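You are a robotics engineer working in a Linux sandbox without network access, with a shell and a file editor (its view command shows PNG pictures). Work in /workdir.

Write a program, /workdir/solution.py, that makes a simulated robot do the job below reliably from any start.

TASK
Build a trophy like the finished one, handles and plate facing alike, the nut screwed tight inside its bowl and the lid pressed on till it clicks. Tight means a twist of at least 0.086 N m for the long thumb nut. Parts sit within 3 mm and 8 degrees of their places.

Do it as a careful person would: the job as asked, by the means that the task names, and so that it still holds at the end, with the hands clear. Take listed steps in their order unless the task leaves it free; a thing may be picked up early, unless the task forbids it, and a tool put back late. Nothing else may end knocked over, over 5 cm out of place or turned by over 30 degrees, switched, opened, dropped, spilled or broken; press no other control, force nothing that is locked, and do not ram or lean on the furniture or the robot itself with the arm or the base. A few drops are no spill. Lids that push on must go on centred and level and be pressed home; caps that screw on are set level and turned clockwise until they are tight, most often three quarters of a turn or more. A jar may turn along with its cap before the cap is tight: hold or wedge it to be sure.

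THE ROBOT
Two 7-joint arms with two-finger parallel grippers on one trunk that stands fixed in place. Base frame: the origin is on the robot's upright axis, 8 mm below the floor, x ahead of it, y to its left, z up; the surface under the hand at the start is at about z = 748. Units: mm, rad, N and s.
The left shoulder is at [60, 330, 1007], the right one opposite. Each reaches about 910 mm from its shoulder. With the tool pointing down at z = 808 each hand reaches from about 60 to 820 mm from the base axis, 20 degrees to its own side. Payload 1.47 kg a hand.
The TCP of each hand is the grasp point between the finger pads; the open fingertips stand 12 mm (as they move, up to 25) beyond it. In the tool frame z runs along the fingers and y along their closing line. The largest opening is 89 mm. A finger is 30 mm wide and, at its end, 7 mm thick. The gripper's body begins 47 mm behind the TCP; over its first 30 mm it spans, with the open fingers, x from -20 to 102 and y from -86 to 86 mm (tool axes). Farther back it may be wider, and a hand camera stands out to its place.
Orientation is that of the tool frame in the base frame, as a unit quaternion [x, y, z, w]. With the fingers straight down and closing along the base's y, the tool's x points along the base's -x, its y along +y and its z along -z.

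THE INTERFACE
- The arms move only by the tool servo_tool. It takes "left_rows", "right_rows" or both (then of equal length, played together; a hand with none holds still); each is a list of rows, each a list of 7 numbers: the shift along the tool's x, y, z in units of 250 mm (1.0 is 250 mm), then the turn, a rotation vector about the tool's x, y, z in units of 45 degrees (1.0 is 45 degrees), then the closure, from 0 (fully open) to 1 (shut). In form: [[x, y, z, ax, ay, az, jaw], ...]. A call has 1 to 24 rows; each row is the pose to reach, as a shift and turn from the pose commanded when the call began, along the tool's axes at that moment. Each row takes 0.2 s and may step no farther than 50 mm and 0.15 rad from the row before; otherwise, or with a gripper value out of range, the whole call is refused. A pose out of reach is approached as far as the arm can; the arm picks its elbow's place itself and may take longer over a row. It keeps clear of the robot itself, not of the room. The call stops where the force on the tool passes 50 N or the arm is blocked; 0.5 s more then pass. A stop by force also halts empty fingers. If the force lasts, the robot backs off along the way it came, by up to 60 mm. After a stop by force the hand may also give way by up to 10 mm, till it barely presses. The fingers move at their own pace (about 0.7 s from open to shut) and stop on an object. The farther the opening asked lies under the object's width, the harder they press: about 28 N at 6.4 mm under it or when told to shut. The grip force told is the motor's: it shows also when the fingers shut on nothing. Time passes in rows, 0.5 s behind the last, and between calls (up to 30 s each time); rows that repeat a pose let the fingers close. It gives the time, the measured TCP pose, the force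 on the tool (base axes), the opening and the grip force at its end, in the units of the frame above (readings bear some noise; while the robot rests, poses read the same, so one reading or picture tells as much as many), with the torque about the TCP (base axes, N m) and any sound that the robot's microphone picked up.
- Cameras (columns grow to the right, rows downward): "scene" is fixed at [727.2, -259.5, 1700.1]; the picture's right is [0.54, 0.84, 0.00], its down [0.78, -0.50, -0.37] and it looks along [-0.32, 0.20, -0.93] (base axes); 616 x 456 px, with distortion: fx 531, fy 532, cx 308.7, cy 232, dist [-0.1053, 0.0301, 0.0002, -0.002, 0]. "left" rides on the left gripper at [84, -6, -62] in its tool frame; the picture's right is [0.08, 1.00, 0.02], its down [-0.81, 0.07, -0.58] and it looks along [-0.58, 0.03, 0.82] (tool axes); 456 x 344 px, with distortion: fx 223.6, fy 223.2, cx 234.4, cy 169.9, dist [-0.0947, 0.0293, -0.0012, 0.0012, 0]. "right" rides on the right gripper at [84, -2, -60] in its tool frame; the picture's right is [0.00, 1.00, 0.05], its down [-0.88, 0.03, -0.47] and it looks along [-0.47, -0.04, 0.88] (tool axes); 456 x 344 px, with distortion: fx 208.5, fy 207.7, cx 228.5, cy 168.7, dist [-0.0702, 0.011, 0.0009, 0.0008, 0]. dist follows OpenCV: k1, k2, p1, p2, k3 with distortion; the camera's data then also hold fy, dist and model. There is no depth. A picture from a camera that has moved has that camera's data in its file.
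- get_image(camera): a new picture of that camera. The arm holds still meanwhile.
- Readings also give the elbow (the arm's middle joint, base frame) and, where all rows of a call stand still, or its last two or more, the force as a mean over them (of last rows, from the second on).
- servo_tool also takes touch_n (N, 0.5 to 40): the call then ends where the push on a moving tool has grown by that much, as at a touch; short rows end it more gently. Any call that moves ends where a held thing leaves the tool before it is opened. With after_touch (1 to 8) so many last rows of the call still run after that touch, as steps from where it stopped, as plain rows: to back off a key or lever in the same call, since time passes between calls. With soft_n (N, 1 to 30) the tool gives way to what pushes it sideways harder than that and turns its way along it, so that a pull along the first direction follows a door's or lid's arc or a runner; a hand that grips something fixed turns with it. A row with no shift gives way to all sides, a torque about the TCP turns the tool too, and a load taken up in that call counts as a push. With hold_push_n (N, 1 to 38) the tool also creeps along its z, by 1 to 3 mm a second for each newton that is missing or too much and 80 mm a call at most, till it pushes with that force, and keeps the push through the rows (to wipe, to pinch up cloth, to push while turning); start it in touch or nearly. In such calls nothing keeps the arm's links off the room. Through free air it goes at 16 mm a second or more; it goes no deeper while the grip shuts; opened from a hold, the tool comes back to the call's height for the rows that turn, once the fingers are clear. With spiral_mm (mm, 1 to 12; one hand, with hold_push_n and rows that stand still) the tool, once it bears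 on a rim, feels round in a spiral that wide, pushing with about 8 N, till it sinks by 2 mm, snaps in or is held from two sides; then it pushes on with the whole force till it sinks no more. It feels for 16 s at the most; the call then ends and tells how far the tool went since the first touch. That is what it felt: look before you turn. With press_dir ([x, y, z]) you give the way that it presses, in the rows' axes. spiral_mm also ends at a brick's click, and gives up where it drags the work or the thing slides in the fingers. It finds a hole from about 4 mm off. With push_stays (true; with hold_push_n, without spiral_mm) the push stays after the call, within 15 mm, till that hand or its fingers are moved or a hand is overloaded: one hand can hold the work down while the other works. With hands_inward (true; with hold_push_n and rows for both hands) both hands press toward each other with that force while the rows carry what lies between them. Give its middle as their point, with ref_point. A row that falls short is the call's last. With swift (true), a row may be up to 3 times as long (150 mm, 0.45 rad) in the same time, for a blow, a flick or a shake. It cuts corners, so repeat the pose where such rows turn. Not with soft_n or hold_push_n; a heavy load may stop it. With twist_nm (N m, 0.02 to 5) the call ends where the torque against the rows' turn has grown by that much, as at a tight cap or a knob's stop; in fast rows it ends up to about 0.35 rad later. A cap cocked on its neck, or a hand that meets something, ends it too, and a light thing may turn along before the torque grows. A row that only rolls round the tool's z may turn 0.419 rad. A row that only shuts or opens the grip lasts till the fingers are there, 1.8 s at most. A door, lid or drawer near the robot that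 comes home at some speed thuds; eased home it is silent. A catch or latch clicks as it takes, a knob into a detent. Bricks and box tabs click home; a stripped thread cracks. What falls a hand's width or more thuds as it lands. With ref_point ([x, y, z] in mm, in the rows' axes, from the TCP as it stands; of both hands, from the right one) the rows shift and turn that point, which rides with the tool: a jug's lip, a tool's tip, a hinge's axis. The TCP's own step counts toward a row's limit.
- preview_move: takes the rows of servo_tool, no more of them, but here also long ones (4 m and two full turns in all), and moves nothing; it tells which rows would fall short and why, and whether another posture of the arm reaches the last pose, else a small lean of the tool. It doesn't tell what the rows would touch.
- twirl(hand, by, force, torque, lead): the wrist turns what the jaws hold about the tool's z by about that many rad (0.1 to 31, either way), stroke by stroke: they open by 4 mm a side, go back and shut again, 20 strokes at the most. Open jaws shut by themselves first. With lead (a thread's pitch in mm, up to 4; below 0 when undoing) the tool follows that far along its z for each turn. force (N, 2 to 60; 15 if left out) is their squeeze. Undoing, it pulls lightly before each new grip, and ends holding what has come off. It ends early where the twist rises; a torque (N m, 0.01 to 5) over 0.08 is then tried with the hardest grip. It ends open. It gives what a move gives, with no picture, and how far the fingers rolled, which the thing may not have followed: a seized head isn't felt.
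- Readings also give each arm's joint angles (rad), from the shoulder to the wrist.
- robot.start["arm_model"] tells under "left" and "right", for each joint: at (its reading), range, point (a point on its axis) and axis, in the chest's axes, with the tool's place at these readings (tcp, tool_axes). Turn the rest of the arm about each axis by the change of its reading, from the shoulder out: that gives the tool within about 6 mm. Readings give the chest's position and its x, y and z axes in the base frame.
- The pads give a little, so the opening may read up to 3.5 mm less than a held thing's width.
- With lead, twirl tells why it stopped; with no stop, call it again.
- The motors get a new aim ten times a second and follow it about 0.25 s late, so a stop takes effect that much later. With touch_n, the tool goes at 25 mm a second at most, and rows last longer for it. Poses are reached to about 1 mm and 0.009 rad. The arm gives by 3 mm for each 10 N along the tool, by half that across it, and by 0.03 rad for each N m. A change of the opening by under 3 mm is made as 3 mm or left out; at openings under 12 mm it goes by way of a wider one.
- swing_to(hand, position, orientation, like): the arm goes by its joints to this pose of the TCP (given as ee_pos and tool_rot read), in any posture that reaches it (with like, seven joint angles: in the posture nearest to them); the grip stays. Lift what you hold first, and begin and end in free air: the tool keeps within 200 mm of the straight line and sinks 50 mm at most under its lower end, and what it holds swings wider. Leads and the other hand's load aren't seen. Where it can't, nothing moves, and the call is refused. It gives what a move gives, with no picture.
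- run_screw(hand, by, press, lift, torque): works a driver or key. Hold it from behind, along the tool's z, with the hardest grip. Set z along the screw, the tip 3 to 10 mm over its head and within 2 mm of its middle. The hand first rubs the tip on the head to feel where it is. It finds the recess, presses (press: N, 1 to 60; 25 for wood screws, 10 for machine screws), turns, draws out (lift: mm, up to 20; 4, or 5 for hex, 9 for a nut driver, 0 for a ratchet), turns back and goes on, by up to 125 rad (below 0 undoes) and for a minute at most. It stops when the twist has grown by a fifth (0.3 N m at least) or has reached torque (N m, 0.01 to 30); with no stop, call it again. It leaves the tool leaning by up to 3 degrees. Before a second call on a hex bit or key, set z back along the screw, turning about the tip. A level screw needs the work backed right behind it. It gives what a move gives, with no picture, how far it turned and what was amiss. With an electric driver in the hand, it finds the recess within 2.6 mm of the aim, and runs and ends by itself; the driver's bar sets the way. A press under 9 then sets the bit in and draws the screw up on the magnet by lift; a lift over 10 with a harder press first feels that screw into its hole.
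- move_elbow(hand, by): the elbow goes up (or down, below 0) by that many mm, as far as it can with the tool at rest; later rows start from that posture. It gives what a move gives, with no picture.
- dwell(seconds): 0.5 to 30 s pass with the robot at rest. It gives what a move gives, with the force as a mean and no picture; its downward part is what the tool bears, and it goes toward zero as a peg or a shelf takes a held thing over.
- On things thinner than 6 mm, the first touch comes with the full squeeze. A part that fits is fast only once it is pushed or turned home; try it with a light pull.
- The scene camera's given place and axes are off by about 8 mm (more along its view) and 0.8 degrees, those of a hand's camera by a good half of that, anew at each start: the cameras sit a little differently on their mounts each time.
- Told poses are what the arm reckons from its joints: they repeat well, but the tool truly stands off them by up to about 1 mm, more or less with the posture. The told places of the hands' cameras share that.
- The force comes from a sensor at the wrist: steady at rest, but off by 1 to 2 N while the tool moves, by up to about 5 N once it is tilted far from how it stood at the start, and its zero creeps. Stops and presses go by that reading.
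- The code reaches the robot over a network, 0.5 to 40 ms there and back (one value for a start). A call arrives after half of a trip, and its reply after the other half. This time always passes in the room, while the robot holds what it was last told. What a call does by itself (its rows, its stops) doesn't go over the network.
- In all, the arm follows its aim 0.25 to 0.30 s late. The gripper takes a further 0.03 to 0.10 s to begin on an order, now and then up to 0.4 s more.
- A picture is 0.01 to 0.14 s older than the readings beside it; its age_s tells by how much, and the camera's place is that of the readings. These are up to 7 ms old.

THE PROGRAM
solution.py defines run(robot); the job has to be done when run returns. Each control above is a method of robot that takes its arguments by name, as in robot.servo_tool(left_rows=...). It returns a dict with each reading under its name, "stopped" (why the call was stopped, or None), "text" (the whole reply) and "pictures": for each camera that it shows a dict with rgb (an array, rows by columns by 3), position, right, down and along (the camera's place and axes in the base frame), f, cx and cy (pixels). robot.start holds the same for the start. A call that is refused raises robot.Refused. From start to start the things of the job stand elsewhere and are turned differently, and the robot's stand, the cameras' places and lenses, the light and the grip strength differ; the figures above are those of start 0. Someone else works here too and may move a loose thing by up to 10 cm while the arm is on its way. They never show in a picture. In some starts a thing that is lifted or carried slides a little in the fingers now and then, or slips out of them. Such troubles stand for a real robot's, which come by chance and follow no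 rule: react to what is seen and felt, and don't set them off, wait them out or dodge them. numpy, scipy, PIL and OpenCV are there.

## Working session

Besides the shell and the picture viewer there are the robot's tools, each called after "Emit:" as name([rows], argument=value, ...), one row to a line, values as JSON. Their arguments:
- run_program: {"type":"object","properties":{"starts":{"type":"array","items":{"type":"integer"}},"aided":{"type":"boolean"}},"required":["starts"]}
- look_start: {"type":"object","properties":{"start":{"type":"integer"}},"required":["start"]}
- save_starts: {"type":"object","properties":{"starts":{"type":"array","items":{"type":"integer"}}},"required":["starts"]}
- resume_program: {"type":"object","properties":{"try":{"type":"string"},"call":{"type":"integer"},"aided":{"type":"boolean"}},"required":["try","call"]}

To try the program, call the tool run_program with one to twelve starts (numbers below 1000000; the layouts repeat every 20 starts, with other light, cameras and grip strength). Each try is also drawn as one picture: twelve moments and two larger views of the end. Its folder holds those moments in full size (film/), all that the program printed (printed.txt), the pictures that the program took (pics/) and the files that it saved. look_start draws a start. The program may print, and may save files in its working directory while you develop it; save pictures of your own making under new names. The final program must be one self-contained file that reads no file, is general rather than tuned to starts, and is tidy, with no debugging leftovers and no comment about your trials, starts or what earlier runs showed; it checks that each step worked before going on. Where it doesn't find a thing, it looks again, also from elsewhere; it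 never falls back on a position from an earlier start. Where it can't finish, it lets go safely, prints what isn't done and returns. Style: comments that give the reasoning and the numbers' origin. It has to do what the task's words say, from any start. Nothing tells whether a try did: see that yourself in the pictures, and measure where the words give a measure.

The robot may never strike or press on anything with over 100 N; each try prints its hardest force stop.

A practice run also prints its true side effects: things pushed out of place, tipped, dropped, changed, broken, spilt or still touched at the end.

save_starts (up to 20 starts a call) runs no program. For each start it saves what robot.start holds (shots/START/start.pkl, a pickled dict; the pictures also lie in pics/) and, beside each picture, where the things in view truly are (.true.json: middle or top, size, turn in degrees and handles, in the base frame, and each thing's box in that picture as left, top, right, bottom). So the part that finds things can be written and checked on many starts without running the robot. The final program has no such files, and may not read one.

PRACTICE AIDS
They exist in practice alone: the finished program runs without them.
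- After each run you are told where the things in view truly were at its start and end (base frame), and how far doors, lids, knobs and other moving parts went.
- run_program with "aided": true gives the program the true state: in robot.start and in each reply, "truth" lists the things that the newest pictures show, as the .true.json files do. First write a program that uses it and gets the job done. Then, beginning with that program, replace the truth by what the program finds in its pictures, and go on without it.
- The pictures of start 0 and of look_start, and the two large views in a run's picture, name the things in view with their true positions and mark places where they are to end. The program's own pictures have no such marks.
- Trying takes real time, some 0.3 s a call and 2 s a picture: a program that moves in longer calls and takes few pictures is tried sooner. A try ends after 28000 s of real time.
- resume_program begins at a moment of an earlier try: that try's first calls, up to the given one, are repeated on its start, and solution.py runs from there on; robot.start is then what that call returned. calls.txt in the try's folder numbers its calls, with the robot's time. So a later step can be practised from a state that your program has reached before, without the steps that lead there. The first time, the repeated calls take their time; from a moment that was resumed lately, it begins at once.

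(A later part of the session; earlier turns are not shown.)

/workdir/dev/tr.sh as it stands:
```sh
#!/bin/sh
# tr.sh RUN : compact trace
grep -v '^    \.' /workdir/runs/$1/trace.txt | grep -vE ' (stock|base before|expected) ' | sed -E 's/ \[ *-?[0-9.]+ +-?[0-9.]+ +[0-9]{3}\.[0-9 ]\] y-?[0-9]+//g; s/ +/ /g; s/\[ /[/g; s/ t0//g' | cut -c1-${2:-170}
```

Emit:
run_program(starts=[58,59,47,41,50,53,56,52], aided=true)

```text
start 58: the program ran to its end; ended at 135 s after 69 calls; force stops 0; side effects: none; picture: runs/018_start58/film.png
truly, at the start (base frame, mm): marble trophy base middle [696.0, -94.0, 817.0], turned -59.0 degrees; trophy plate middle [502.0, -249.0, 762.0], turned -82.0 degrees; trophy plinth middle [497.0, -341.0, 753.0], turned 11.0 degrees; trophy collar middle [587.0, -351.0, 750.0], turned 92.0 degrees; trophy column middle [574.0, -218.0, 767.0], turned 178.0 degrees; trophy collar middle [656.0, 10.0, 750.0], turned -73.0 degrees; trophy stem middle [671.0, 114.0, 758.0], turned -34.0 degrees; trophy bowl middle [582.0, 62.0, 764.0], turned 114.0 degrees; long thumb nut middle [566.0, -477.0, 750.0], turned 120.0 degrees; star lid middle [585.0, 145.0, 777.0], turned -63.0 degrees; blue trophy parts tray middle [622.0, 101.0, 749.0], turned 75.0 degrees; red trophy parts tray middle [538.0, -274.0, 751.0], turned 92.0 degrees; paint brush middle [695.0, -357.0, 748.0], turned 83.0 degrees; finished trophy middle [709.0, 302.0, 851.0], turned -33.0 degrees
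truly, at the end (base frame, mm): marble trophy base middle [684.0, -119.0, 817.0], turned -59.0 degrees; trophy plate middle [502.0, -249.0, 762.0], turned -82.0 degrees; trophy plinth middle [497.0, -341.0, 753.0], turned 11.0 degrees; trophy collar middle [587.0, -351.0, 750.0], turned 92.0 degrees; trophy column middle [574.0, -218.0, 767.0], turned 178.0 degrees; trophy collar middle [656.0, 10.0, 750.0], turned -73.0 degrees; trophy stem middle [671.0, 114.0, 758.0], turned -34.0 degrees; trophy bowl middle [582.0, 62.0, 764.0], turned 114.0 degrees; long thumb nut middle [566.0, -477.0, 750.0], turned 120.0 degrees; star lid middle [585.0, 145.0, 777.0], turned -63.0 degrees
Setback with the plate: stopped in row 17 (right hand): the held thing left the tool; the commanded pose is now the measured one
Setback with the plate: the base isn't where it was
Setback with the plate: the base isn't where it was
Setback with the plate: the base isn't where it was
Setback with the plate: the base isn't where it was
Setback with the plate: the base isn't where it was
Setback with the plate: the base isn't where it was
Setback with the plate: the base isn't where it was
Not done, still to be fitted: plate, plinth, collar, column, collar, stem, bowl, nut, lid
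clock 135 real 292 pics 21

start 59: the program ran to its end; ended at 766 s after 334 calls; force stops 0; side effects: none; picture: runs/018_start59/film.png
truly, at the start (base frame, mm): marble trophy base middle [629.0, 160.0, 805.0], turned 53.0 degrees; trophy plate middle [591.0, -9.0, 751.0], turned -150.0 degrees; trophy plinth middle [600.0, -121.0, 742.0], turned 15.0 degrees; trophy collar middle [668.0, -91.0, 739.0], turned 113.0 degrees; trophy column middle [666.0, -25.0, 756.0], turned 60.0 degrees; trophy collar middle [595.0, 328.0, 739.0], turned 158.0 degrees; trophy stem middle [576.0, 391.0, 747.0], turned 169.0 degrees; trophy bowl middle [501.0, 317.0, 753.0], turned -13.0 degrees; long thumb nut middle [564.0, 445.0, 743.0], turned -22.0 degrees; star lid middle [648.0, -218.0, 761.0], turned 34.0 degrees; blue trophy parts tray middle [543.0, 356.0, 738.0], turned 105.0 degrees; red trophy parts tray middle [631.0, -63.0, 740.0], turned 103.0 degrees
truly, at the end (base frame, mm): marble trophy base middle [629.0, 160.0, 805.0], turned 53.0 degrees; trophy plate middle [662.0, 135.0, 777.0], turned 53.0 degrees; trophy plinth middle [619.0, 168.0, 768.0], turned -37.0 degrees; trophy collar middle [619.0, 168.0, 779.0], turned 75.0 degrees; trophy column middle [619.0, 169.0, 804.0], turned 113.0 degrees; trophy collar middle [619.0, 168.0, 829.0], turned -150.0 degrees; trophy stem middle [619.0, 168.0, 845.0], turned -125.0 degrees; trophy bowl middle [619.0, 168.0, 875.0], turned 52.0 degrees; long thumb nut middle [618.0, 169.0, 888.0], turned -116.0 degrees; star lid middle [619.0, 168.0, 917.0], turned 52.0 degrees; finished trophy middle [556.0, 614.0, 839.0], turned -24.0 degrees
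truly, parts that move: sharpener crank turns from 0 (shut) to 360 (open) degrees: -0 at the start, -0 to -0 on the way, -0 at the end; shavings drawer slides from 0 (shut) to 60 (open) mm: 0 at the start, 0 to 0 on the way, 0 at the end
Setback with the collar: the collar isn't where it was
The trophy is built: the nut is tight and the lid has clicked.
clock 766 real 1127 pics 72

start 47: the program ran to its end; ended at 916 s after 386 calls; force stops 0; side effects: none; picture: runs/018_start47/film.png
truly, at the start (base frame, mm): marble trophy base middle [568.0, 40.0, 813.0], turned -172.0 degrees; trophy plate middle [543.0, -117.0, 759.0], turned 172.0 degrees; trophy plinth middle [554.0, -172.0, 750.0], turned 71.0 degrees; trophy collar middle [645.0, -170.0, 747.0], turned 164.0 degrees; trophy column middle [626.0, -114.0, 764.0], turned 177.0 degrees; trophy collar middle [608.0, 207.0, 747.0], turned 176.0 degrees; trophy stem middle [627.0, 270.0, 755.0], turned -150.0 degrees; trophy bowl middle [525.0, 233.0, 761.0], turned 161.0 degrees; long thumb nut middle [556.0, 303.0, 751.0], turned 69.0 degrees; star lid middle [610.0, -301.0, 770.0], turned 24.0 degrees; red trophy parts tray middle [592.0, -140.0, 748.0], turned 93.0 degrees; blue trophy parts tray middle [581.0, 264.0, 746.0], turned 80.0 degrees; paint brush middle [726.0, -155.0, 745.0], turned 86.0 degrees; paint brush middle [751.0, -123.0, 745.0], turned 86.0 degrees
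truly, at the end (base frame, mm): marble trophy base middle [573.0, 33.0, 813.0], turned -178.0 degrees; trophy plate middle [570.0, 75.0, 785.0], turned -178.0 degrees; trophy plinth middle [573.0, 19.0, 776.0], turned 2.0 degrees; trophy collar middle [573.0, 19.0, 837.0], turned 62.0 degrees; trophy column middle [573.0, 19.0, 812.0], turned 97.0 degrees; trophy collar middle [573.0, 19.0, 787.0], turned -91.0 degrees; trophy stem middle [573.0, 19.0, 853.0], turned 46.0 degrees; trophy bowl middle [573.0, 19.0, 883.0], turned -178.0 degrees; long thumb nut middle [573.0, 19.0, 896.0], turned 39.0 degrees; star lid middle [573.0, 19.0, 925.0], turned 6.0 degrees
truly, parts that move: sharpener crank turns from 0 (shut) to 360 (open) degrees: -0 at the start, -0 to -0 on the way, -0 at the end
Setback with the lid: the lid doesn't go down to its place
The trophy is built: the nut is tight and the lid has clicked.
clock 916 real 1321 pics 88

start 41: the program ran to its end; ended at 702 s after 300 calls; force stops 0; side effects: none; picture: runs/018_start41/film.png
truly, at the start (base frame, mm): marble trophy base middle [624.0, -101.0, 821.0], turned -5.0 degrees; trophy plate middle [516.0, -262.0, 766.0], turned 145.0 degrees; trophy plinth middle [506.0, -158.0, 757.0], turned -171.0 degrees; trophy collar middle [412.0, -175.0, 754.0], turned 67.0 degrees; trophy column middle [419.0, -284.0, 771.0], turned -67.0 degrees; trophy collar middle [512.0, 245.0, 754.0], turned 39.0 degrees; trophy stem middle [540.0, 149.0, 762.0], turned -150.0 degrees; trophy bowl middle [594.0, 209.0, 768.0], turned -93.0 degrees; long thumb nut middle [472.0, -397.0, 754.0], turned -9.0 degrees; star lid middle [612.0, 113.0, 781.0], turned -128.0 degrees;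 paint brush middle [610.0, -299.0, 752.0], turned 83.0 degrees; red trophy parts tray middle [470.0, -232.0, 755.0], turned -83.0 degrees; paint brush middle [648.0, -295.0, 752.0], turned 81.0 degrees; blunt pencil middle [569.0, -571.0, 750.0], turned 71.0 degrees; blunt pencil middle [604.0, -562.0, 750.0], turned 77.0 degrees; blunt pencil middle [626.0, -567.0, 750.0], turned 80.0 degrees
truly, at the end (base frame, mm): marble trophy base middle [625.0, -101.0, 821.0], turned -5.0 degrees; trophy plate middle [621.0, -142.0, 792.0], turned -5.0 degrees; trophy plinth middle [626.0, -87.0, 783.0], turned 85.0 degrees; trophy collar middle [626.0, -87.0, 794.0], turned -30.0 degrees; trophy collar middle [626.0, -87.0, 844.0], turned 55.0 degrees; trophy bowl middle [626.0, -87.0, 890.0], turned 173.0 degrees; long thumb nut middle [626.0, -87.0, 903.0], turned -88.0 degrees; star lid middle [626.0, -87.0, 933.0], turned 174.0 degrees; blunt pencil middle [569.0, -571.0, 750.0], turned 71.0 degrees
The trophy is built: the nut is tight and the lid has clicked.
clock 702 real 1072 pics 58

start 50: the program ran to its end; ended at 679 s after 286 calls; force stops 0; side effects: none; picture: runs/018_start50/film.png
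truly, at the start (base frame, mm): marble trophy base middle [460.0, -45.0, 806.0], turned -165.0 degrees; trophy plate middle [502.0, -315.0, 751.0], turned 102.0 degrees; trophy plinth middle [503.0, -231.0, 742.0], turned 65.0 degrees; trophy collar middle [436.0, -170.0, 739.0], turned 29.0 degrees; trophy column middle [412.0, -265.0, 756.0], turned -72.0 degrees; trophy collar middle [443.0, 185.0, 739.0], turned -154.0 degrees; trophy stem middle [469.0, 120.0, 747.0], turned -162.0 degrees; trophy bowl middle [506.0, 219.0, 753.0], turned -130.0 degrees; long thumb nut middle [595.0, -416.0, 739.0], turned 178.0 degrees; star lid middle [539.0, 124.0, 766.0], turned 165.0 degrees; red trophy parts tray middle [472.0, -252.0, 740.0], turned -106.0 degrees; blue trophy parts tray middle [500.0, 156.0, 738.0], turned -73.0 degrees; paint brush middle [641.0, -258.0, 737.0], turned 76.0 degrees; paint brush middle [678.0, -286.0, 737.0], turned 84.0 degrees; blunt pencil middle [623.0, -527.0, 735.0], turned 81.0 degrees
truly, at the end (base frame, mm): marble trophy base middle [459.0, -46.0, 806.0], turned -167.0 degrees; trophy plate middle [450.0, -5.0, 777.0], turned -167.0 degrees; trophy plinth middle [462.0, -60.0, 768.0], turned 103.0 degrees; trophy collar middle [463.0, -59.0, 829.0], turned 62.0 degrees; trophy column middle [462.0, -60.0, 804.0], turned 121.0 degrees; trophy collar middle [463.0, -60.0, 779.0], turned -50.0 degrees; trophy stem middle [462.0, -60.0, 845.0], turned 107.0 degrees; trophy bowl middle [463.0, -60.0, 875.0], turned 13.0 degrees; long thumb nut middle [462.0, -59.0, 888.0], turned 86.0 degrees; star lid middle [463.0, -60.0, 918.0], turned 15.0 degrees
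The trophy is built: the nut is tight and the lid has clicked.
clock 680 real 1051 pics 54

start 53: the program ran to its end; ended at 1219 s after 526 calls; force stops 0; side effects: none; picture: runs/018_start53/film.png
truly, at the start (base frame, mm): marble trophy base middle [609.0, -8.0, 813.0], turned 75.0 degrees; trophy plate middle [497.0, -158.0, 759.0], turned 77.0 degrees; trophy plinth middle [514.0, -286.0, 750.0], turned -29.0 degrees; trophy collar middle [595.0, -245.0, 747.0], turned -144.0 degrees; trophy column middle [586.0, -184.0, 764.0], turned 142.0 degrees; trophy collar middle [508.0, 141.0, 747.0], turned -164.0 degrees; trophy stem middle [549.0, 224.0, 755.0], turned 166.0 degrees; trophy bowl middle [442.0, 180.0, 761.0], turned 167.0 degrees; long thumb nut middle [610.0, -334.0, 747.0], turned 29.0 degrees; star lid middle [482.0, 260.0, 773.0], turned 91.0 degrees; red trophy parts tray middle [544.0, -218.0, 748.0], turned 99.0 degrees; blue trophy parts tray middle [509.0, 216.0, 746.0], turned 76.0 degrees; paint brush middle [710.0, -273.0, 744.0], turned 102.0 degrees; paint brush middle [732.0, -224.0, 744.0], turned 96.0 degrees
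truly, at the end (base frame, mm): marble trophy base middle [603.0, -4.0, 813.0], turned 79.0 degrees; trophy plate middle [644.0, -11.0, 785.0], turned 79.0 degrees; trophy plinth middle [589.0, -1.0, 776.0], turned 79.0 degrees; trophy collar middle [589.0, -1.0, 787.0], turned -158.0 degrees; trophy column middle [589.0, -2.0, 812.0], turned -139.0 degrees; trophy collar middle [589.0, -1.0, 837.0], turned -160.0 degrees; trophy stem middle [589.0, -2.0, 853.0], turned 172.0 degrees; trophy bowl middle [589.0, -2.0, 883.0], turned 78.0 degrees; star lid middle [589.0, -2.0, 925.0], turned -102.0 degrees; finished trophy middle [557.0, 394.0, 848.0], turned -104.0 degrees
Setback with the plinth: the plinth doesn't go down to its place
Setback with the nut: the nut isn't where it was
Setback with the nut: it found no way there; nothing moved
Setback with the lid: the lid doesn't go down to its place
The trophy is built: the nut is tight and the lid has clicked.
clock 1219 real 1730 pics 113

start 56: the program ran to its end; ended at 673 s after 285 calls; force stops 0; side effects: none; picture: runs/018_start56/film.png
truly, at the start (base frame, mm): marble trophy base middle [465.0, 122.0, 813.0], turned 93.0 degrees; trophy plate middle [495.0, 261.0, 759.0], turned -160.0 degrees; trophy plinth middle [541.0, 355.0, 750.0], turned -165.0 degrees; trophy collar middle [446.0, 398.0, 747.0], turned -87.0 degrees; trophy column middle [427.0, 277.0, 764.0], turned 165.0 degrees; trophy collar middle [491.0, -38.0, 747.0], turned 162.0 degrees; trophy stem middle [486.0, -113.0, 755.0], turned -111.0 degrees; trophy bowl middle [543.0, -84.0, 761.0], turned 167.0 degrees; long thumb nut middle [573.0, -264.0, 747.0], turned -78.0 degrees; star lid middle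 [555.0, -154.0, 773.0], turned -10.0 degrees; finished trophy middle [497.0, 519.0, 848.0], turned -36.0 degrees; red trophy parts tray middle [486.0, 317.0, 748.0], turned -102.0 degrees; blue trophy parts tray middle [514.0, -114.0, 746.0], turned -95.0 degrees; paint brush middle [673.0, -50.0, 744.0], turned 103.0 degrees; greeting card middle [741.0, 389.0, 739.0], turned -38.0 degrees; paint brush middle [710.0, -101.0, 744.0], turned 97.0 degrees
truly, at the end (base frame, mm): marble trophy base middle [465.0, 122.0, 813.0], turned 93.0 degrees; trophy plate middle [506.0, 124.0, 785.0], turned 93.0 degrees; trophy plinth middle [450.0, 122.0, 776.0], turned -87.0 degrees; trophy collar middle [451.0, 121.0, 837.0], turned -143.0 degrees; trophy column middle [451.0, 121.0, 812.0], turned -99.0 degrees; trophy collar middle [451.0, 122.0, 787.0], turned -59.0 degrees; trophy stem middle [451.0, 121.0, 853.0], turned 103.0 degrees; trophy bowl middle [451.0, 122.0, 883.0], turned -87.0 degrees; star lid middle [451.0, 122.0, 925.0], turned 93.0 degrees; finished trophy middle [497.0, 519.0, 848.0], turned -36.0 degrees
The trophy is built: the nut is tight and the lid has clicked.
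clock 673 real 1023 pics 56

start 52: the program ran to its end; ended at 690 s after 288 calls; force stops 0; side effects: none; picture: runs/018_start52/film.png
truly, at the start (base frame, mm): marble trophy base middle [555.0, 123.0, 820.0], turned -152.0 degrees; trophy plate middle [503.0, 311.0, 765.0], turned -83.0 degrees; trophy plinth middle [462.0, 402.0, 756.0], turned 28.0 degrees; trophy collar middle [411.0, 359.0, 753.0], turned -164.0 degrees; trophy column middle [447.0, 283.0, 770.0], turned -131.0 degrees; trophy collar middle [406.0, -52.0, 753.0], turned -28.0 degrees; trophy stem middle [451.0, -146.0, 761.0], turned -72.0 degrees; trophy bowl middle [482.0, -50.0, 767.0], turned 142.0 degrees; long thumb nut middle [537.0, -113.0, 757.0], turned 31.0 degrees; star lid middle [570.0, -228.0, 776.0], turned -73.0 degrees; red trophy parts tray middle [470.0, 322.0, 754.0], turned -61.0 degrees; finished trophy middle [465.0, 567.0, 854.0], turned -109.0 degrees; blue trophy parts tray middle [485.0, -100.0, 752.0], turned -70.0 degrees; paint brush middle [647.0, -103.0, 751.0], turned 95.0 degrees; greeting card middle [665.0, 472.0, 746.0], turned -76.0 degrees
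truly, at the end (base frame, mm): marble trophy base middle [558.0, 122.0, 820.0], turned -149.0 degrees; trophy plate middle [536.0, 158.0, 791.0], turned -149.0 degrees; trophy plinth middle [565.0, 110.0, 782.0], turned -149.0 degrees; trophy collar middle [565.0, 110.0, 793.0], turned -131.0 degrees; trophy column middle [566.0, 110.0, 818.0], turned -171.0 degrees; trophy collar middle [565.0, 110.0, 843.0], turned 115.0 degrees; trophy bowl middle [565.0, 111.0, 889.0], turned 32.0 degrees; star lid middle [565.0, 111.0, 932.0], turned 30.0 degrees; finished trophy middle [465.0, 567.0, 854.0], turned -109.0 degrees; red trophy parts tray middle [470.0, 322.0, 754.0], turned -61.0 degrees
The trophy is built: the nut is tight and the lid has clicked.
clock 690 real 1057 pics 56
```

```bash
cd /workdir && sh dev/tr.sh 018_start58; grep -n -A25 NEARER runs/018_start58/trace.txt | cut -c1-220 | head -50
```

```text
43 #11 SURVEY 741.81 <tray 0.73 E[0.6 0.5 -1.9] dy0> <tray 0.66 E[83.6 375.2 -1.9] dy-17> <base 0.52 E[-0.4 -0.2 -0.8] dy-0>
43 #11 NEARER [-17.5 -30.3 0. ] [30. 30. 30. 30. 27.9 21.8]
80 #12 confirm <base 0.75 E[-0.2 -0.6 -0.8] dy-0>
85 #13 confirm <base 0.78 E[-0.2 -0.8 -0.8] dy-0>
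86 #13 gripped 5.90 21.0
92 #13 SETBACK stopped in row 17 (right hand): the held thing left the tool; the commanded pose is now the measured one
94 #13 NEARER [-17.5 -30.3 0. ] [30. 30. 30. 30. 27.7 21.6]
97 #14 confirm <base 0.14 E[9.2 21.8 -0.9] dy1>
97 #14 SETBACK the base isn't where it was
99 #14 NEARER [-17.5 -30.3 0. ] [30. 30. 30. 30. 27.7 21.6]
103 #15 confirm <base 0.12 E[9.1 22.1 -0.9] dy1>
103 #15 SETBACK the base isn't where it was
105 #15 NEARER [-17.5 -30.3 0. ] [30. 30. 30. 30. 27.7 21.6]
108 #16 confirm <base 0.13 E[9.7 23. -0.9] dy1>
108 #16 SETBACK the base isn't where it was
110 #16 NEARER [-17.5 -30.3 0. ] [30. 30. 30. 30. 27.7 21.6]
114 #17 confirm <base 0.11 E[9.5 22.3 -0.9] dy1>
114 #17 SETBACK the base isn't where it was
115 #17 NEARER [-17.5 -30.3 0. ] [30. 30. 30. 30. 27.7 21.6]
119 #18 confirm <base 0.12 E[9.2 21.7 -0.9] dy1>
119 #18 SETBACK the base isn't where it was
122 #18 NEARER [-17.5 -30.3 0. ] [30. 30. 30. 30. 27.7 21.6]
125 #19 confirm <base 0.14 E[8.6 21.7 -0.9] dy1>
125 #19 SETBACK the base isn't where it was
126 #19 NEARER [-17.5 -30.3 0. ] [30. 30. 30. 30. 27.7 21.6]
130 #20 confirm <base 0.12 E[9.1 21.9 -0.9] dy1>
130 #20 SETBACK the base isn't where it was
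26:43 #11 NEARER [-17.5 -30.3   0. ] [30.  30.  30.  30.  27.9 21.8]
27-    . 77.8 r [ 665.5 -102.7 1049.9] e[-0.   0.1 -0.1] r5 F[ 0.1 -0.1  0.3] w88.8 q[ 0.3  0.7  0.   0.7 -0.   1.7 -1.7]  
28-    . 80.2 r [707.7 -86.8 926.4] e[0.  0.2 0.9] r5 F[-0.2  0.3  0.1] w88.8 q[ 0.3  0.9  0.   0.8 -0.   1.4 -1.7]  
29-80 #12 confirm <base 0.75 [695.8 -94.6 816.2] y-59 t0 E[-0.2 -0.6 -0.8] t0 dy-0>
30-    . 82.6 r [707.7 -88.  925.5] e[-0.1 -0.6  0. ] r5 F[ 0.  -0.1  0.1] w21.5 q[ 0.3  0.9  0.   0.8 -0.   1.4 -1.7]  
31-    . 84.7 r [707.6 -87.5 895.1] e[-0.2 -0.1 -0.4] r5 F[0.  0.  0.1] w21.5 q[ 0.3  0.9  0.   0.9 -0.   1.3 -1.7] ['touch_n'] 
32-85 #13 confirm <base 0.78 [695.8 -94.8 816.2] y-59 t0 E[-0.2 -0.8 -0.8] t0 dy-0>
33-    . 85.7 r [707.8 -87.4 895.3] e[ 0.   0.  -0.2] r7 F[1.1 0.7 0.1] w5.9 q[ 0.3  0.9  0.   0.9 -0.   1.3 -1.7]  
34-86 #13 gripped 5.90 21.0
35-    . 87.0 r [708.5 -87.8 909.7] e[ 0.7 -0.4 -0.8] r7 F[ 0.1  0.1 -7.9] w5.9 q[ 0.3  0.9  0.   0.8 -0.   1.4 -1.7]  
36-    . 88.0 r [708.3 -87.1 925. ] e[ 0.5  0.3 -0.5] r4 F[-0.2  0.1 -8.2] w5.9 q[ 0.3  0.9  0.   0.8 -0.   1.4 -1.7]  
37-    . 92.0 r [ 690.3 -117.1  925.4] e[ 0.1  0.2 -0.1] r5 F[-0.1  0.  -0.2] w0.0 q[ 0.3  0.8  0.   1.1 -0.   1.3 -1.8]  ['stopped in row 17 (right hand): the held thing left the tool; the commanded pose is now the meas
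38-92 #13 SETBACK stopped in row 17 (right hand): the held thing left the tool; the commanded pose is now the measured one
39-    . 93.7 r [ 675.9 -122.  1049.7] e[-0.2 -0.1 -0.3] r0 F[0.  0.1 0.5] w0.0 q[ 0.3  0.8  0.1  0.7 -0.   1.7 -1.8]  
40:94 #13 NEARER [-17.5 -30.3   0. ] [30.  30.  30.  30.  27.7 21.6]
41-    . 94.6 r [ 665.8 -103.7 1050.2] e[ 0.2 -0.3  0.2] r5 F[0.  0.  0.1] w0.0 q[ 0.3  0.8  0.1  0.7 -0.   1.7 -1.7]  
42-    . 97.2 r [707.7 -87.9 924.7] e[-0.1 -0.3 -0.8] r6 F[-0.2  0.1 -0.1] w88.8 q[ 0.3  0.9  0.1  0.8 -0.1  1.4 -1.7]  
43-97 #14 confirm <base 0.14 [693.2 -97.2 816.1] y-58 t0 E[ 9.2 21.8 -0.9] t0 dy1>
44-97 #14 SETBACK the base isn't where it was
45-    . 99.2 r [ 665.8 -103.4 1050.3] e[ 0.2 -0.   0.3] r4 F[-0.2  0.2 -0.5] w88.8 q[ 0.3  0.7  0.1  0.7 -0.1  1.7 -1.7]  
46:99 #14 NEARER [-17.5 -30.3   0. ] [30.  30.  30.  30.  27.7 21.6]
47-    . 100.0 r [ 665.8 -103.4 1050.2] e[ 0.2 -0.   0.2] r4 F[-0.1  0.1  0. ] w88.8 q[ 0.3  0.7  0.1  0.7 -0.1  1.7 -1.7]  
48-    . 101.6 r [707.9 -87.3 928.2] e[0.1 0.3 2.7] r6 F[-0.5  0.   1.1] w88.8 q[ 0.3  0.9  0.   0.8 -0.   1.4 -1.7]  
49-    . 102.3 r [707.3 -87.3 922.9] e[-0.5  0.3 -2.6] r6 F[0.  0.1 0.3] w88.8 q[ 0.3  0.9  0.   0.8 -0.   1.4 -1.7]  
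50-    . 103.1 r [708.6 -88.6 925.1] e[ 0.8 -1.  -0.4] r4 F[-0.1 -0.3  0. ] w88.8 q[ 0.3  0.9  0.   0.8 -0.   1.4 -1.7]  
51-103 #15 confirm <base 0.12 [693.1 -96.9 816.1] y-58 t0 E[ 9.1 22.1 -0.9] t0 dy1>
52-103 #15 SETBACK the base isn't where it was
53-    . 104.8 r [ 666.5 -104.3 1048.9] e[ 0.9 -0.9 -1.1] r6 F[0.  0.2 0.4] w88.8 q[ 0.3  0.8  0.   0.7 -0.   1.7 -1.7]  
54:105 #15 NEARER [-17.5 -30.3   0. ] [30.  30.  30.  30.  27.7 21.6]
55-    . 105.7 r [ 665.3 -103.2 1049.8] e[-0.3  0.2 -0.2] r4 F[-0.1  0.   0. ] w88.8 q[ 0.3  0.7  0.   0.7 -0.   1.7 -1.7]  
56-    . 108.0 r [707.7 -87.4 926.8] e[-0.1  0.2  1.3] r4 F[ 0.  -0.2  0.1] w88.8 q[ 0.3  0.9  0.1  0.8 -0.   1.5 -1.7]  
57-108 #16 confirm <base 0.13 [693.7 -96.  816.1] y-58 t0 E[ 9.7 23.  -0.9] t0 dy1>
58-108 #16 SETBACK the base isn't where it was
59-    . 109.6 r [ 666.1 -103.6 1049.8] e[ 0.5 -0.2 -0.2] r7 F[ 0.2 -0.2 -0.9] w88.8 q[ 0.3  0.8  0.1  0.7 -0.   1.7 -1.7]  
60:110 #16 NEARER [-17.5 -30.3   0. ] [30.  30.  30.  30.  27.7 21.6]
61-    . 111.2 r [ 665.7 -103.6 1049.5] e[ 0.1 -0.2 -0.5] r6 F[0.2 0.  0.2] w88.8 q[ 0.3  0.8  0.1  0.7 -0.   1.7 -1.7]  
62-    . 113.6 r [707.8 -87.8 926.9] e[ 0.  -0.2  1.4] r6 F[0.1 0.1 0. ] w88.8 q[ 0.3  0.9  0.1  0.8 -0.1  1.5 -1.7]  
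63-114 #17 confirm <base 0.11 [693.5 -96.7 816.1] y-58 t0 E[ 9.5 22.3 -0.9] t0 dy1>
64-114 #17 SETBACK the base isn't where it was
65-    . 115.2 r [ 666.1 -103.6 1051.4] e[ 0.5 -0.2  1.4] r5 F[ 0.1  0.1 -0.5] w88.8 q[ 0.3  0.8  0.1  0.7 -0.1  1.7 -1.7]  
66:115 #17 NEARER [-17.5 -30.3   0. ] [30.  30.  30.  30.  27.7 21.6]
67-    . 116.8 r [ 665.7 -103.2 1049.7] e[ 0.1  0.2 -0.3] r6 F[ 0.1  0.1 -0.1] w88.8 q[ 0.3  0.8  0.1  0.7 -0.1  1.7 -1.7]  
68-    . 119.2 r [708.  -87.1 926.5] e[0.2 0.5 1. ] r2 F[0.2 0.2 0.2] w88.8 q[ 0.3  0.9  0.   0.8 -0.   1.4 -1.7]  
69-119 #18 confirm <base 0.12 [693.2 -97.3 816.1] y-58 t0 E[ 9.2 21.7 -0.9] t0 dy1>
70-119 #18 SETBACK the base isn't where it was
71-    . 121.6 r [ 666.3 -103.7 1050.1] e[ 0.7 -0.3  0.1] r2 F[ 0.2 -0.1  0. ] w88.8 q[ 0.3  0.7  0.   0.7 -0.   1.7 -1.7]  
72:122 #18 NEARER [-17.5 -30.3   0. ] [30.  30.  30.  30.  27.7 21.6]
73-    . 122.4 r [ 666.2 -103.7 1049.9] e[ 0.6 -0.3 -0.1] r3 F[ 0.2  0.  -0.1] w88.8 q[ 0.3  0.7  0.   0.7 -0.   1.7 -1.7]  
74-    . 124.8 r [707.8 -87.4 926.2] e[0.  0.2 0.7] r2 F[ 0.   0.  -0.3] w88.8 q[ 0.3  0.9  0.   0.8 -0.   1.4 -1.7]  
75-125 #19 confirm <base 0.14 [692.6 -97.3 816.1] y-58 t0 E[ 8.6 21.7 -0.9] t0 dy1>
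```

```bash
cd /workdir && sh dev/tr.sh 018_start47 120 | grep -vE 'confirm|gripped'; echo; sh dev/tr.sh 018_start53 120 | grep -vE 'confirm|gripped'
```

```text
43 #11 SURVEY 739.54 <tray 0.15 E[-236.5 687.6 -1.2] dy-89> <tray 0.66 E[-11.1 404.6 -1.2] dy-13> <base 0.49 E[0.3 0.4 0
78 #12 base <base 0.71 E[0.4 0.1 0.9] dy0>
78 #12 placed <plate 0.10 E[18.4 199.1 26.5] dy134>
84 #13 base <base 0.72 E[0.5 0.3 0.9] dy0>
84 #13 placed <plate 0.11 E[19.7 199.8 26.5] dy28>
126 #25 SURVEY 739.54 <tray 0.67 E[0.8 1.2 -2.2] dy0> <tray 0.66 E[-10.4 404.9 -2.2] dy-14> <base 0.77 E[0.5 0.2 0.9] dy
171 #27 inspect [11.3 2.5] <plate 0.72 E[0.2 0.6 0.6] dy1>
171 #27 MOVE <plate 0.72 E[0.2 0.6 0.6] dy1> left 15.35 0.00 19
198 #30 in hand <plate 0.80 E[-0.2 -0.2 0. ] dy0> [-0.2 -0. 0. ]
198 #30 base <base 0.71 E[0.1 0.3 0.9] dy0>
204 #30 seated [0.6 -0.5 3.9] True
212 #31 base <base 0.70 E[0.3 -0. 0.9] dy0>
212 #31 placed <plate 0.34 E[-0.4 0.2 0.5] dy-0>
217 #32 base <base 0.63 E[0.2 -0.2 0.9] dy0>
217 #32 placed <plate 0.47 E[-0.5 1.8 0.5] dy176>
217 #32 MOVE <plinth 0.84 E[-0.2 0.4 0.5] dy-1> left 9.72 35.00 70
238 #35 in hand <plinth 0.92 E[0.4 1. 0.7] dy-0> [0. -0. -0.2]
238 #35 base <base 0.74 E[0.2 0.2 0.9] dy0>
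252 #35 seated [-0. -0.4 0.2] True
257 #36 base <base 0.76 E[0.3 -0.1 0.9] dy0>
257 #36 placed <plinth 0.92 E[0.1 0.1 0.5] dy0>
257 #36 MOVE <collar 0.90 E[-0.1 -0.3 0.5]> right 11.19 35.00 57.50
287 #39 in hand <collar 0.87 E[0.2 0.7 1. ]> [0.5 0. 0.5]
287 #39 base <base 0.84 E[0.4 0.1 0.9] dy0>
300 #39 seated [-0.2 0.5 0.3] True
305 #40 base <base 0.81 E[-0.6 0.2 0.9] dy0>
305 #40 placed <collar 0.77 E[-0.5 0.3 0.5]>
305 #40 MOVE <column 0.88 E[0. 0.2 0.5]> right 19.01 18.00 47.50
326 #43 in hand <column 0.71 E[0.2 0.6 0.2]> [-0.1 -0. -0. ]
326 #43 base <base 0.79 E[-0.7 0. 0.9] dy0>
338 #43 seated [0.3 0.7 -0.1] True
343 #44 base <base 0.74 E[-0.6 -0.2 0.9] dy0>
343 #44 placed <column 0.73 E[-0.4 -0.3 0.5]>
343 #44 MOVE <collar 0.86 E[-0.7 0. 0.5]> right 14.50 0.00 57.50
365 #47 in hand <collar 0.73 E[0.6 1.2 0.7]> [-0.8 -0.1 0.1]
365 #47 base <base 0.75 E[-0.5 0.1 0.9] dy0>
376 #47 seated [-0.2 0.7 0.2] True
380 #48 base <base 0.78 E[-0.6 0.1 0.9] dy0>
380 #48 placed <collar 0.77 E[0.9 0.5 0.5]>
380 #48 MOVE <stem 0.74 E[0.3 0.2 0.5]> left 15.40 0.00 37
409 #51 in hand <stem 0.63 E[-0.2 0.6 -0.4]> [-0.1 -0. -0. ]
409 #51 base <base 0.76 E[-0.6 -0.4 0.9] dy-0>
418 #51 seated [0.6 0.3 -0.4] True
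422 #52 base <base 0.77 E[-0.6 -0.5 0.9] dy-0>
422 #52 placed <stem 0.59 E[-0.4 -0.2 0.5]>
422 #52 MOVE <bowl 0.63 E[-0.7 0.7 0.5] dy0> left 20.00 0.00 74
443 #55 in hand <bowl 0.76 E[0.2 -0.3 1.3] dy-0> [0.2 -0. -0.1]
443 #55 base <base 0.74 E[-0.6 -0.5 0.9] dy-0>
450 #55 seated [0.5 0.3 0.2] True
454 #56 base <base 0.76 E[-0.5 -0.7 0.9] dy-0>
454 #56 placed <bowl 0.72 E[-0.1 -0.5 0.5] dy0>
469 #58 inspect [3.7 38.6] <nut 0.52 t90 E[-0.9 -0.3 0.5] t90>
469 #58 MOVE <nut 0.52 t90 E[-0.9 -0.3 0.5] t90> left 10.93 -90.00 32
495 #61 in hand <nut 0.74 E[0.6 0.2 0.3]> [-0.1 0. 0.8]
495 #61 base <base 0.55 E[-0.3 -0.6 0.9] dy-0>
501 #61 seated [0.1 0.9 -0.6] True
513 #62 base <base 0.69 E[-0.5 -0.3 0.9] dy0>
513 #62 placed <nut 0.79 E[-0.5 0.1 0.5]>
521 #63 base <base 0.73 E[-0.5 -0.6 0.9] dy0>
528 #63 gap 5.53
677 #63 twirled the twist at the wrist rose to the torque asked for [-0.1 -0.1 1. ]
683 #63 gap -0.47
691 #64 base <base 0.68 E[-0.4 -0.8 0.9] dy0>
691 #64 placed <bowl 0.75 E[-0.3 0.3 0.5] dy1>
691 #64 tight <bowl 0.75 E[-0.3 0.3 0.5] dy1>
691 #64 MOVE <lid 0.66 E[0.1 -0.1 0. ] dy-0> right 20.00 0.00 23
715 #67 in hand <lid 0.48 E[1.9 0.7 6.5] dy0> [2.3 -0.1 0.1]
715 #67 base <base 0.79 E[-0.3 -0.5 0.9] dy0>
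720 #67 CAUGHT 1.29
737 #67 spiral [1.1 -0.7 1.4]
740 #68 in hand <lid 0.29 E[0. 0.6 6.2] t1 dy-1> [0.9 0. 0. ]
740 #68 base <base 0.47 E[-0.7 1.4 0.9] dy4>
744 #68 CAUGHT 1.44
761 #68 spiral [-2. -4.9 1.6]
764 #69 in hand <lid 0.52 t1 E[2.1 0.8 6.8] t1 dy-0> [2.7 -0. 0.1]
764 #69 base <base 0.36 E[-2.5 3.7 0.9] dy4>
768 #69 CAUGHT 5.99
785 #69 spiral [4.9 -1.7 1.5]
788 #69 SETBACK the lid doesn't go down to its place
809 #70 base <base 0.41 E[-4.1 4.2 0.9] dy6>
809 #70 placed <lid 0.33 E[-37.4 325.1 156.5] dy47>
812 #71 base <base 0.41 E[-3.6 3.4 0.9] dy6>
812 #71 placed <lid 0.34 E[-38.8 323.9 156.5] dy-77>
852 #83 SURVEY 739.54 <tray 0.68 E[0.3 1.2 -2.2] dy-1> <tray 0.66 E[-10.9 405.5 -2.2] dy-13> <base 0.47 E[-2.5 2.1 0.9] 
852 #83 MOVE <lid 0.63 E[0. -0.1 0. ] dy0> right 20.00 0.00 23
897 #86 in hand <lid 0.62 E[-0.3 -0.3 0.9] dy-0> [0.4 0. -0. ]
897 #86 base <base 0.48 E[-2.3 1.2 0.9] dy4>
903 #86 seated [0.4 -0.8 0.7] True
907 #86 SNAP 20
912 #87 base <base 0.59 E[-1.6 0.4 0.9] dy3>
912 #87 placed <lid 0.62 E[-0.2 0.1 1.5] dy5>

42 #11 SURVEY 738.61 <tray 0.73 E[-0.8 -0.2 -2.1] dy-0> <tray 0.67 E[-35.6 433.7 -2.1] dy-24> <base 0.59 E[-1.2 -0.6 -0.
83 #13 inspect [10. 3.1] <plate 0.56 E[-0.8 -0.4 -0.4] dy-0>
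83 #13 MOVE <plate 0.56 E[-0.8 -0.4 -0.4] dy-0> left 17.99 0.00 19
109 #16 in hand <plate 0.49 E[-0.4 -1.3 3.2] dy0> [0.5 -0.1 0. ]
109 #16 base <base 0.55 E[-1.1 -0.2 -0. ] dy-1>
115 #16 seated [0.1 0.1 3.5] True
124 #17 base <base 0.70 E[-0.8 -0.2 -0. ] dy-1>
124 #17 placed <plate 0.66 E[0.2 -1.1 -0.4] dy-1>
124 #17 MOVE <plinth 0.82 E[-0.4 -0.7 -0.4] dy-0> left 5.32 35.00 61
145 #20 in hand <plinth 0.23 E[-0.2 -0.3 8.3] t2 dy0> [0.5 0. 0.4]
145 #20 base <base 0.69 E[-0.9 0. -0. ] dy-0>
159 #20 seated [0.5 0.5 8.2] True
166 #21 in hand <plinth 0.18 E[-0.4 -0.3 8.3] dy-0> [0.5 0. 0.4]
166 #21 base <base 0.68 E[-0.7 0.1 -0. ] dy-0>
179 #21 seated [0.1 0.5 8.3] True
186 #22 in hand <plinth 0.17 E[-0.5 -0.1 7.4] dy-1> [0.5 0. 0.4]
186 #22 base <base 0.67 E[-0.7 0. -0. ] dy-0>
199 #22 seated [0.1 0.6 8. ] True
206 #22 SETBACK the plinth doesn't go down to its place
229 #23 base <base 0.63 [608. -8. 813.] y74 E[-1. -0. -0.] dy-1>
229 #23 placed <plinth 0.08 E[81.4 281.4 25.6] dy32>
235 #24 base <base 0.60 E[-1. 0.1 -0. ] dy-1>
235 #24 placed <plinth 0.06 E[81.6 282.4 25.6] dy38>
276 #36 SURVEY 738.61 <tray 0.69 E[-0.3 0.7 -3.1] dy-1> <tray 0.61 E[-36.4 435.1 -3.1] dy-25> <base 0.66 E[-1.6 0.1 -0.1
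276 #36 MOVE <plinth 0.84 E[-0.9 0.3 -0.4] dy-1> right 5.85 35.00 70
327 #39 in hand <plinth 0.85 t1 E[-0.7 -1. 0.3] t4 dy1> [0.8 0.1 0.8]
327 #39 base <base 0.72 E[-1.6 -0. -0.1] dy-1>
347 #39 seated [0.5 -0.1 36.7] True
353 #40 in hand <plinth 0.79 E[-0.7 -0.7 0.2] t4 dy0> [0.7 0. 0.7]
353 #40 base <base 0.71 E[-0.7 -1.1 -0.1] dy-1>
383 #40 seated [-0.4 0.1 1.5] True
388 #41 base <base 0.74 E[0.2 -1.2 -0.1] dy-0>
388 #41 placed <plinth 0.92 E[-0.7 -0.9 -0.4] dy0>
388 #41 MOVE <collar 0.88 E[-0.7 -0.1 -0.4]> right 9.06 35.00 57.50
411 #44 in hand <collar 0.87 E[0.3 -0.7 0.6] t2> [0.7 0.1 0.3]
411 #44 base <base 0.77 E[-0.3 -1.1 -0.1] dy-0>
424 #44 seated [0.1 0.5 0.9] True
429 #45 base <base 0.79 E[-0.3 -1. -0.1] dy-0>
429 #45 placed <collar 0.72 E[-0.9 -1.2 -0.4]>
429 #45 MOVE <column 0.84 E[-0.6 -0.8 -0.4]> left 19.02 18.00 47.50
453 #48 in hand <column 0.81 E[0.1 0.2 0.7]> [0.3 0. 0.1]
453 #48 base <base 0.77 E[-0.1 -0.8 -0.1] dy-1>
466 #48 seated [0.2 0.1 0.4] True
470 #49 base <base 0.74 E[-0.1 -0.4 -0.1] dy-0>
470 #49 placed <column 0.71 E[-0.3 0.3 -0.4]>
470 #49 MOVE <collar 0.88 E[-0.4 -0.1 -0.4]> left 11.66 0.00 57.50
492 #52 in hand <collar 0.84 t1 E[-0.7 -0.7 -0.6]> [0.7 -0. 0.1]
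492 #52 base <base 0.69 E[-0.2 -0.4 -0.1] dy-1>
501 #52 seated [0.1 -0.9 -0.2] True
505 #53 base <base 0.73 E[-0.3 -0.3 -0.1] dy-1>
505 #53 placed <collar 0.81 E[-0.8 -0.4 -0.4]>
505 #53 MOVE <stem 0.67 E[-0.3 -0.2 -0.4]> left 16.15 18.00 37
529 #56 in hand <stem 0.45 E[0.3 -0.2 0.4]> [0.4 -0. 0.2]
529 #56 base <base 0.77 E[-0.2 -0.5 -0.1] dy-1>
538 #56 seated [0.2 -0.7 0.1] True
542 #57 base <base 0.79 E[-0.1 -0.8 -0.1] dy-1>
542 #57 placed <stem 0.52 E[-0.5 -0.5 -0.4]>
542 #57 MOVE <bowl 0.57 E[-1.2 1.3 -0.4] dy1> right 20.00 0.00 74
566 #60 in hand <bowl 0.72 E[-0.5 -1.3 -0.5] dy-0> [-0.2 0.1 -0.2]
566 #60 base <base 0.71 E[-0.3 -1.6 -0.1] dy-1>
573 #60 seated [0.4 -0. 0.1] True
576 #61 base <base 0.74 E[-0.8 -1.3 -0.1] dy-1>
576 #61 placed <bowl 0.71 E[-0.8 -1.1 -0.4] dy-0>
590 #63 inspect [4.1 26.9] <nut 0.49 t90 E[-1.6 1. -0.4] t90>
590 #63 RELAY [422.3 -49.3 746.6] right
658 #67 inspect [22.1 3.7] <nut 0.50 t90 E[-0.8 -0.7 -0.4] t90>
658 #67 MOVE <nut 0.50 t90 E[-0.8 -0.7 -0.4] t90> left 15.00 -90.00 32
674 #69 SETBACK the nut isn't where it was
714 #81 SURVEY 738.61 <tray 0.69 E[0.1 0.6 -3.1] dy-0> <tray 0.69 E[-34.2 434.8 -3.1] dy-23> <base 0.64 E[-0.7 -1. -0.1]
743 #83 inspect [41.9 3.3] <nut 0.61 t90 E[0.3 -0.5 -0.4] t90>
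743 #83 MOVE <nut 0.61 t90 E[0.3 -0.5 -0.4] t90> left 10.87 90.00 32
775 #86 in hand <nut 0.71 E[1.1 0.8 -0.2]> [0. 0. -0.2]
775 #86 base <base 0.42 E[-0.7 -1. -0.1] dy-0>
782 #86 seated [1.2 1.2 0.1] True
786 #86 SETBACK it found no way there; nothing moved
792 #87 base <base 0.61 E[-0.3 -0.7 -0.1] dy-0>
792 #87 placed <nut 0.82 E[-0.1 0.3 -0.4]>
796 #88 base <base 0.64 E[-0.1 -0.3 -0.1] dy-1>
802 #88 gap 5.45
960 #88 twirled the twist at the wrist rose to the torque asked for [-1. -0.5 1.7]
967 #88 gap -0.35
973 #89 base <base 0.58 E[-0.5 -0.7 -0.1] dy-1>
973 #89 placed <bowl 0.60 E[-1.1 -0.5 -0.4] dy-0>
973 #89 tight <bowl 0.60 E[-1.1 -0.5 -0.4] dy-0>
973 #89 MOVE <lid 0.67 E[-0.7 -0.3 0.1] dy-1> left 19.43 0.00 23
996 #92 in hand <lid 0.50 E[-0. 1.3 5.9] dy0> [1.7 0. 0. ]
996 #92 base <base 0.61 E[-0.1 -0.7 -0.1] dy-1>
1001 #92 CAUGHT 0.77
1018 #92 spiral [-6.6 -1. 1.8]
1021 #93 in hand <lid 0.40 t1 E[0.4 1.2 5.1] t2 dy0> [1.9 0. 0. ]
1021 #93 base <base 0.47 E[1. -1.3 -0.1] dy-2>
1026 #93 CAUGHT 0.86
1043 #93 spiral [-1.4 1. 0.3]
1046 #94 in hand <lid 0.46 E[-0.2 0.6 4.8] dy0> [2. 0. 0.]
1046 #94 base <base 0.45 E[1. -1. -0.1] dy-2>
1050 #94 CAUGHT 0.77
1067 #94 spiral [-4. 1.5 0.6]
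1070 #94 SETBACK the lid doesn't go down to its place
1098 #95 base <base 0.49 E[1.4 -2.5 -0.1] dy-4>
1098 #95 placed <lid 0.34 E[109. -260.9 152.6] dy87>
1101 #96 base <base 0.44 E[0.6 -2.3 -0.1] dy-4>
1101 #96 placed <lid 0.30 E[108.5 -262.5 152.6] dy-61>
1142 #108 SURVEY 738.61 <tray 0.71 E[-0.1 -0.5 -3.1] dy-0> <tray 0.70 E[-35.5 435.3 -3.1] dy-23> <base 0.63 E[-0.9 -0.9 
1142 #108 MOVE <lid 0.67 E[-0.3 0.3 0.1] dy-0> left 19.42 0.00 23
1200 #111 in hand <lid 0.73 E[-0.7 -0.9 0.1] dy-0> [-0.1 0. 0. ]
1200 #111 base <base 0.62 E[-1. -0.3 -0.1] dy-1>
1205 #111 seated [0.3 -0.7 0.4] True
1210 #111 SNAP 20
1214 #112 base <base 0.63 E[-0.7 -0.2 -0.1] dy-1>
1214 #112 placed <lid 0.60 E[-0.3 0.7 0.6] dy-0>
```

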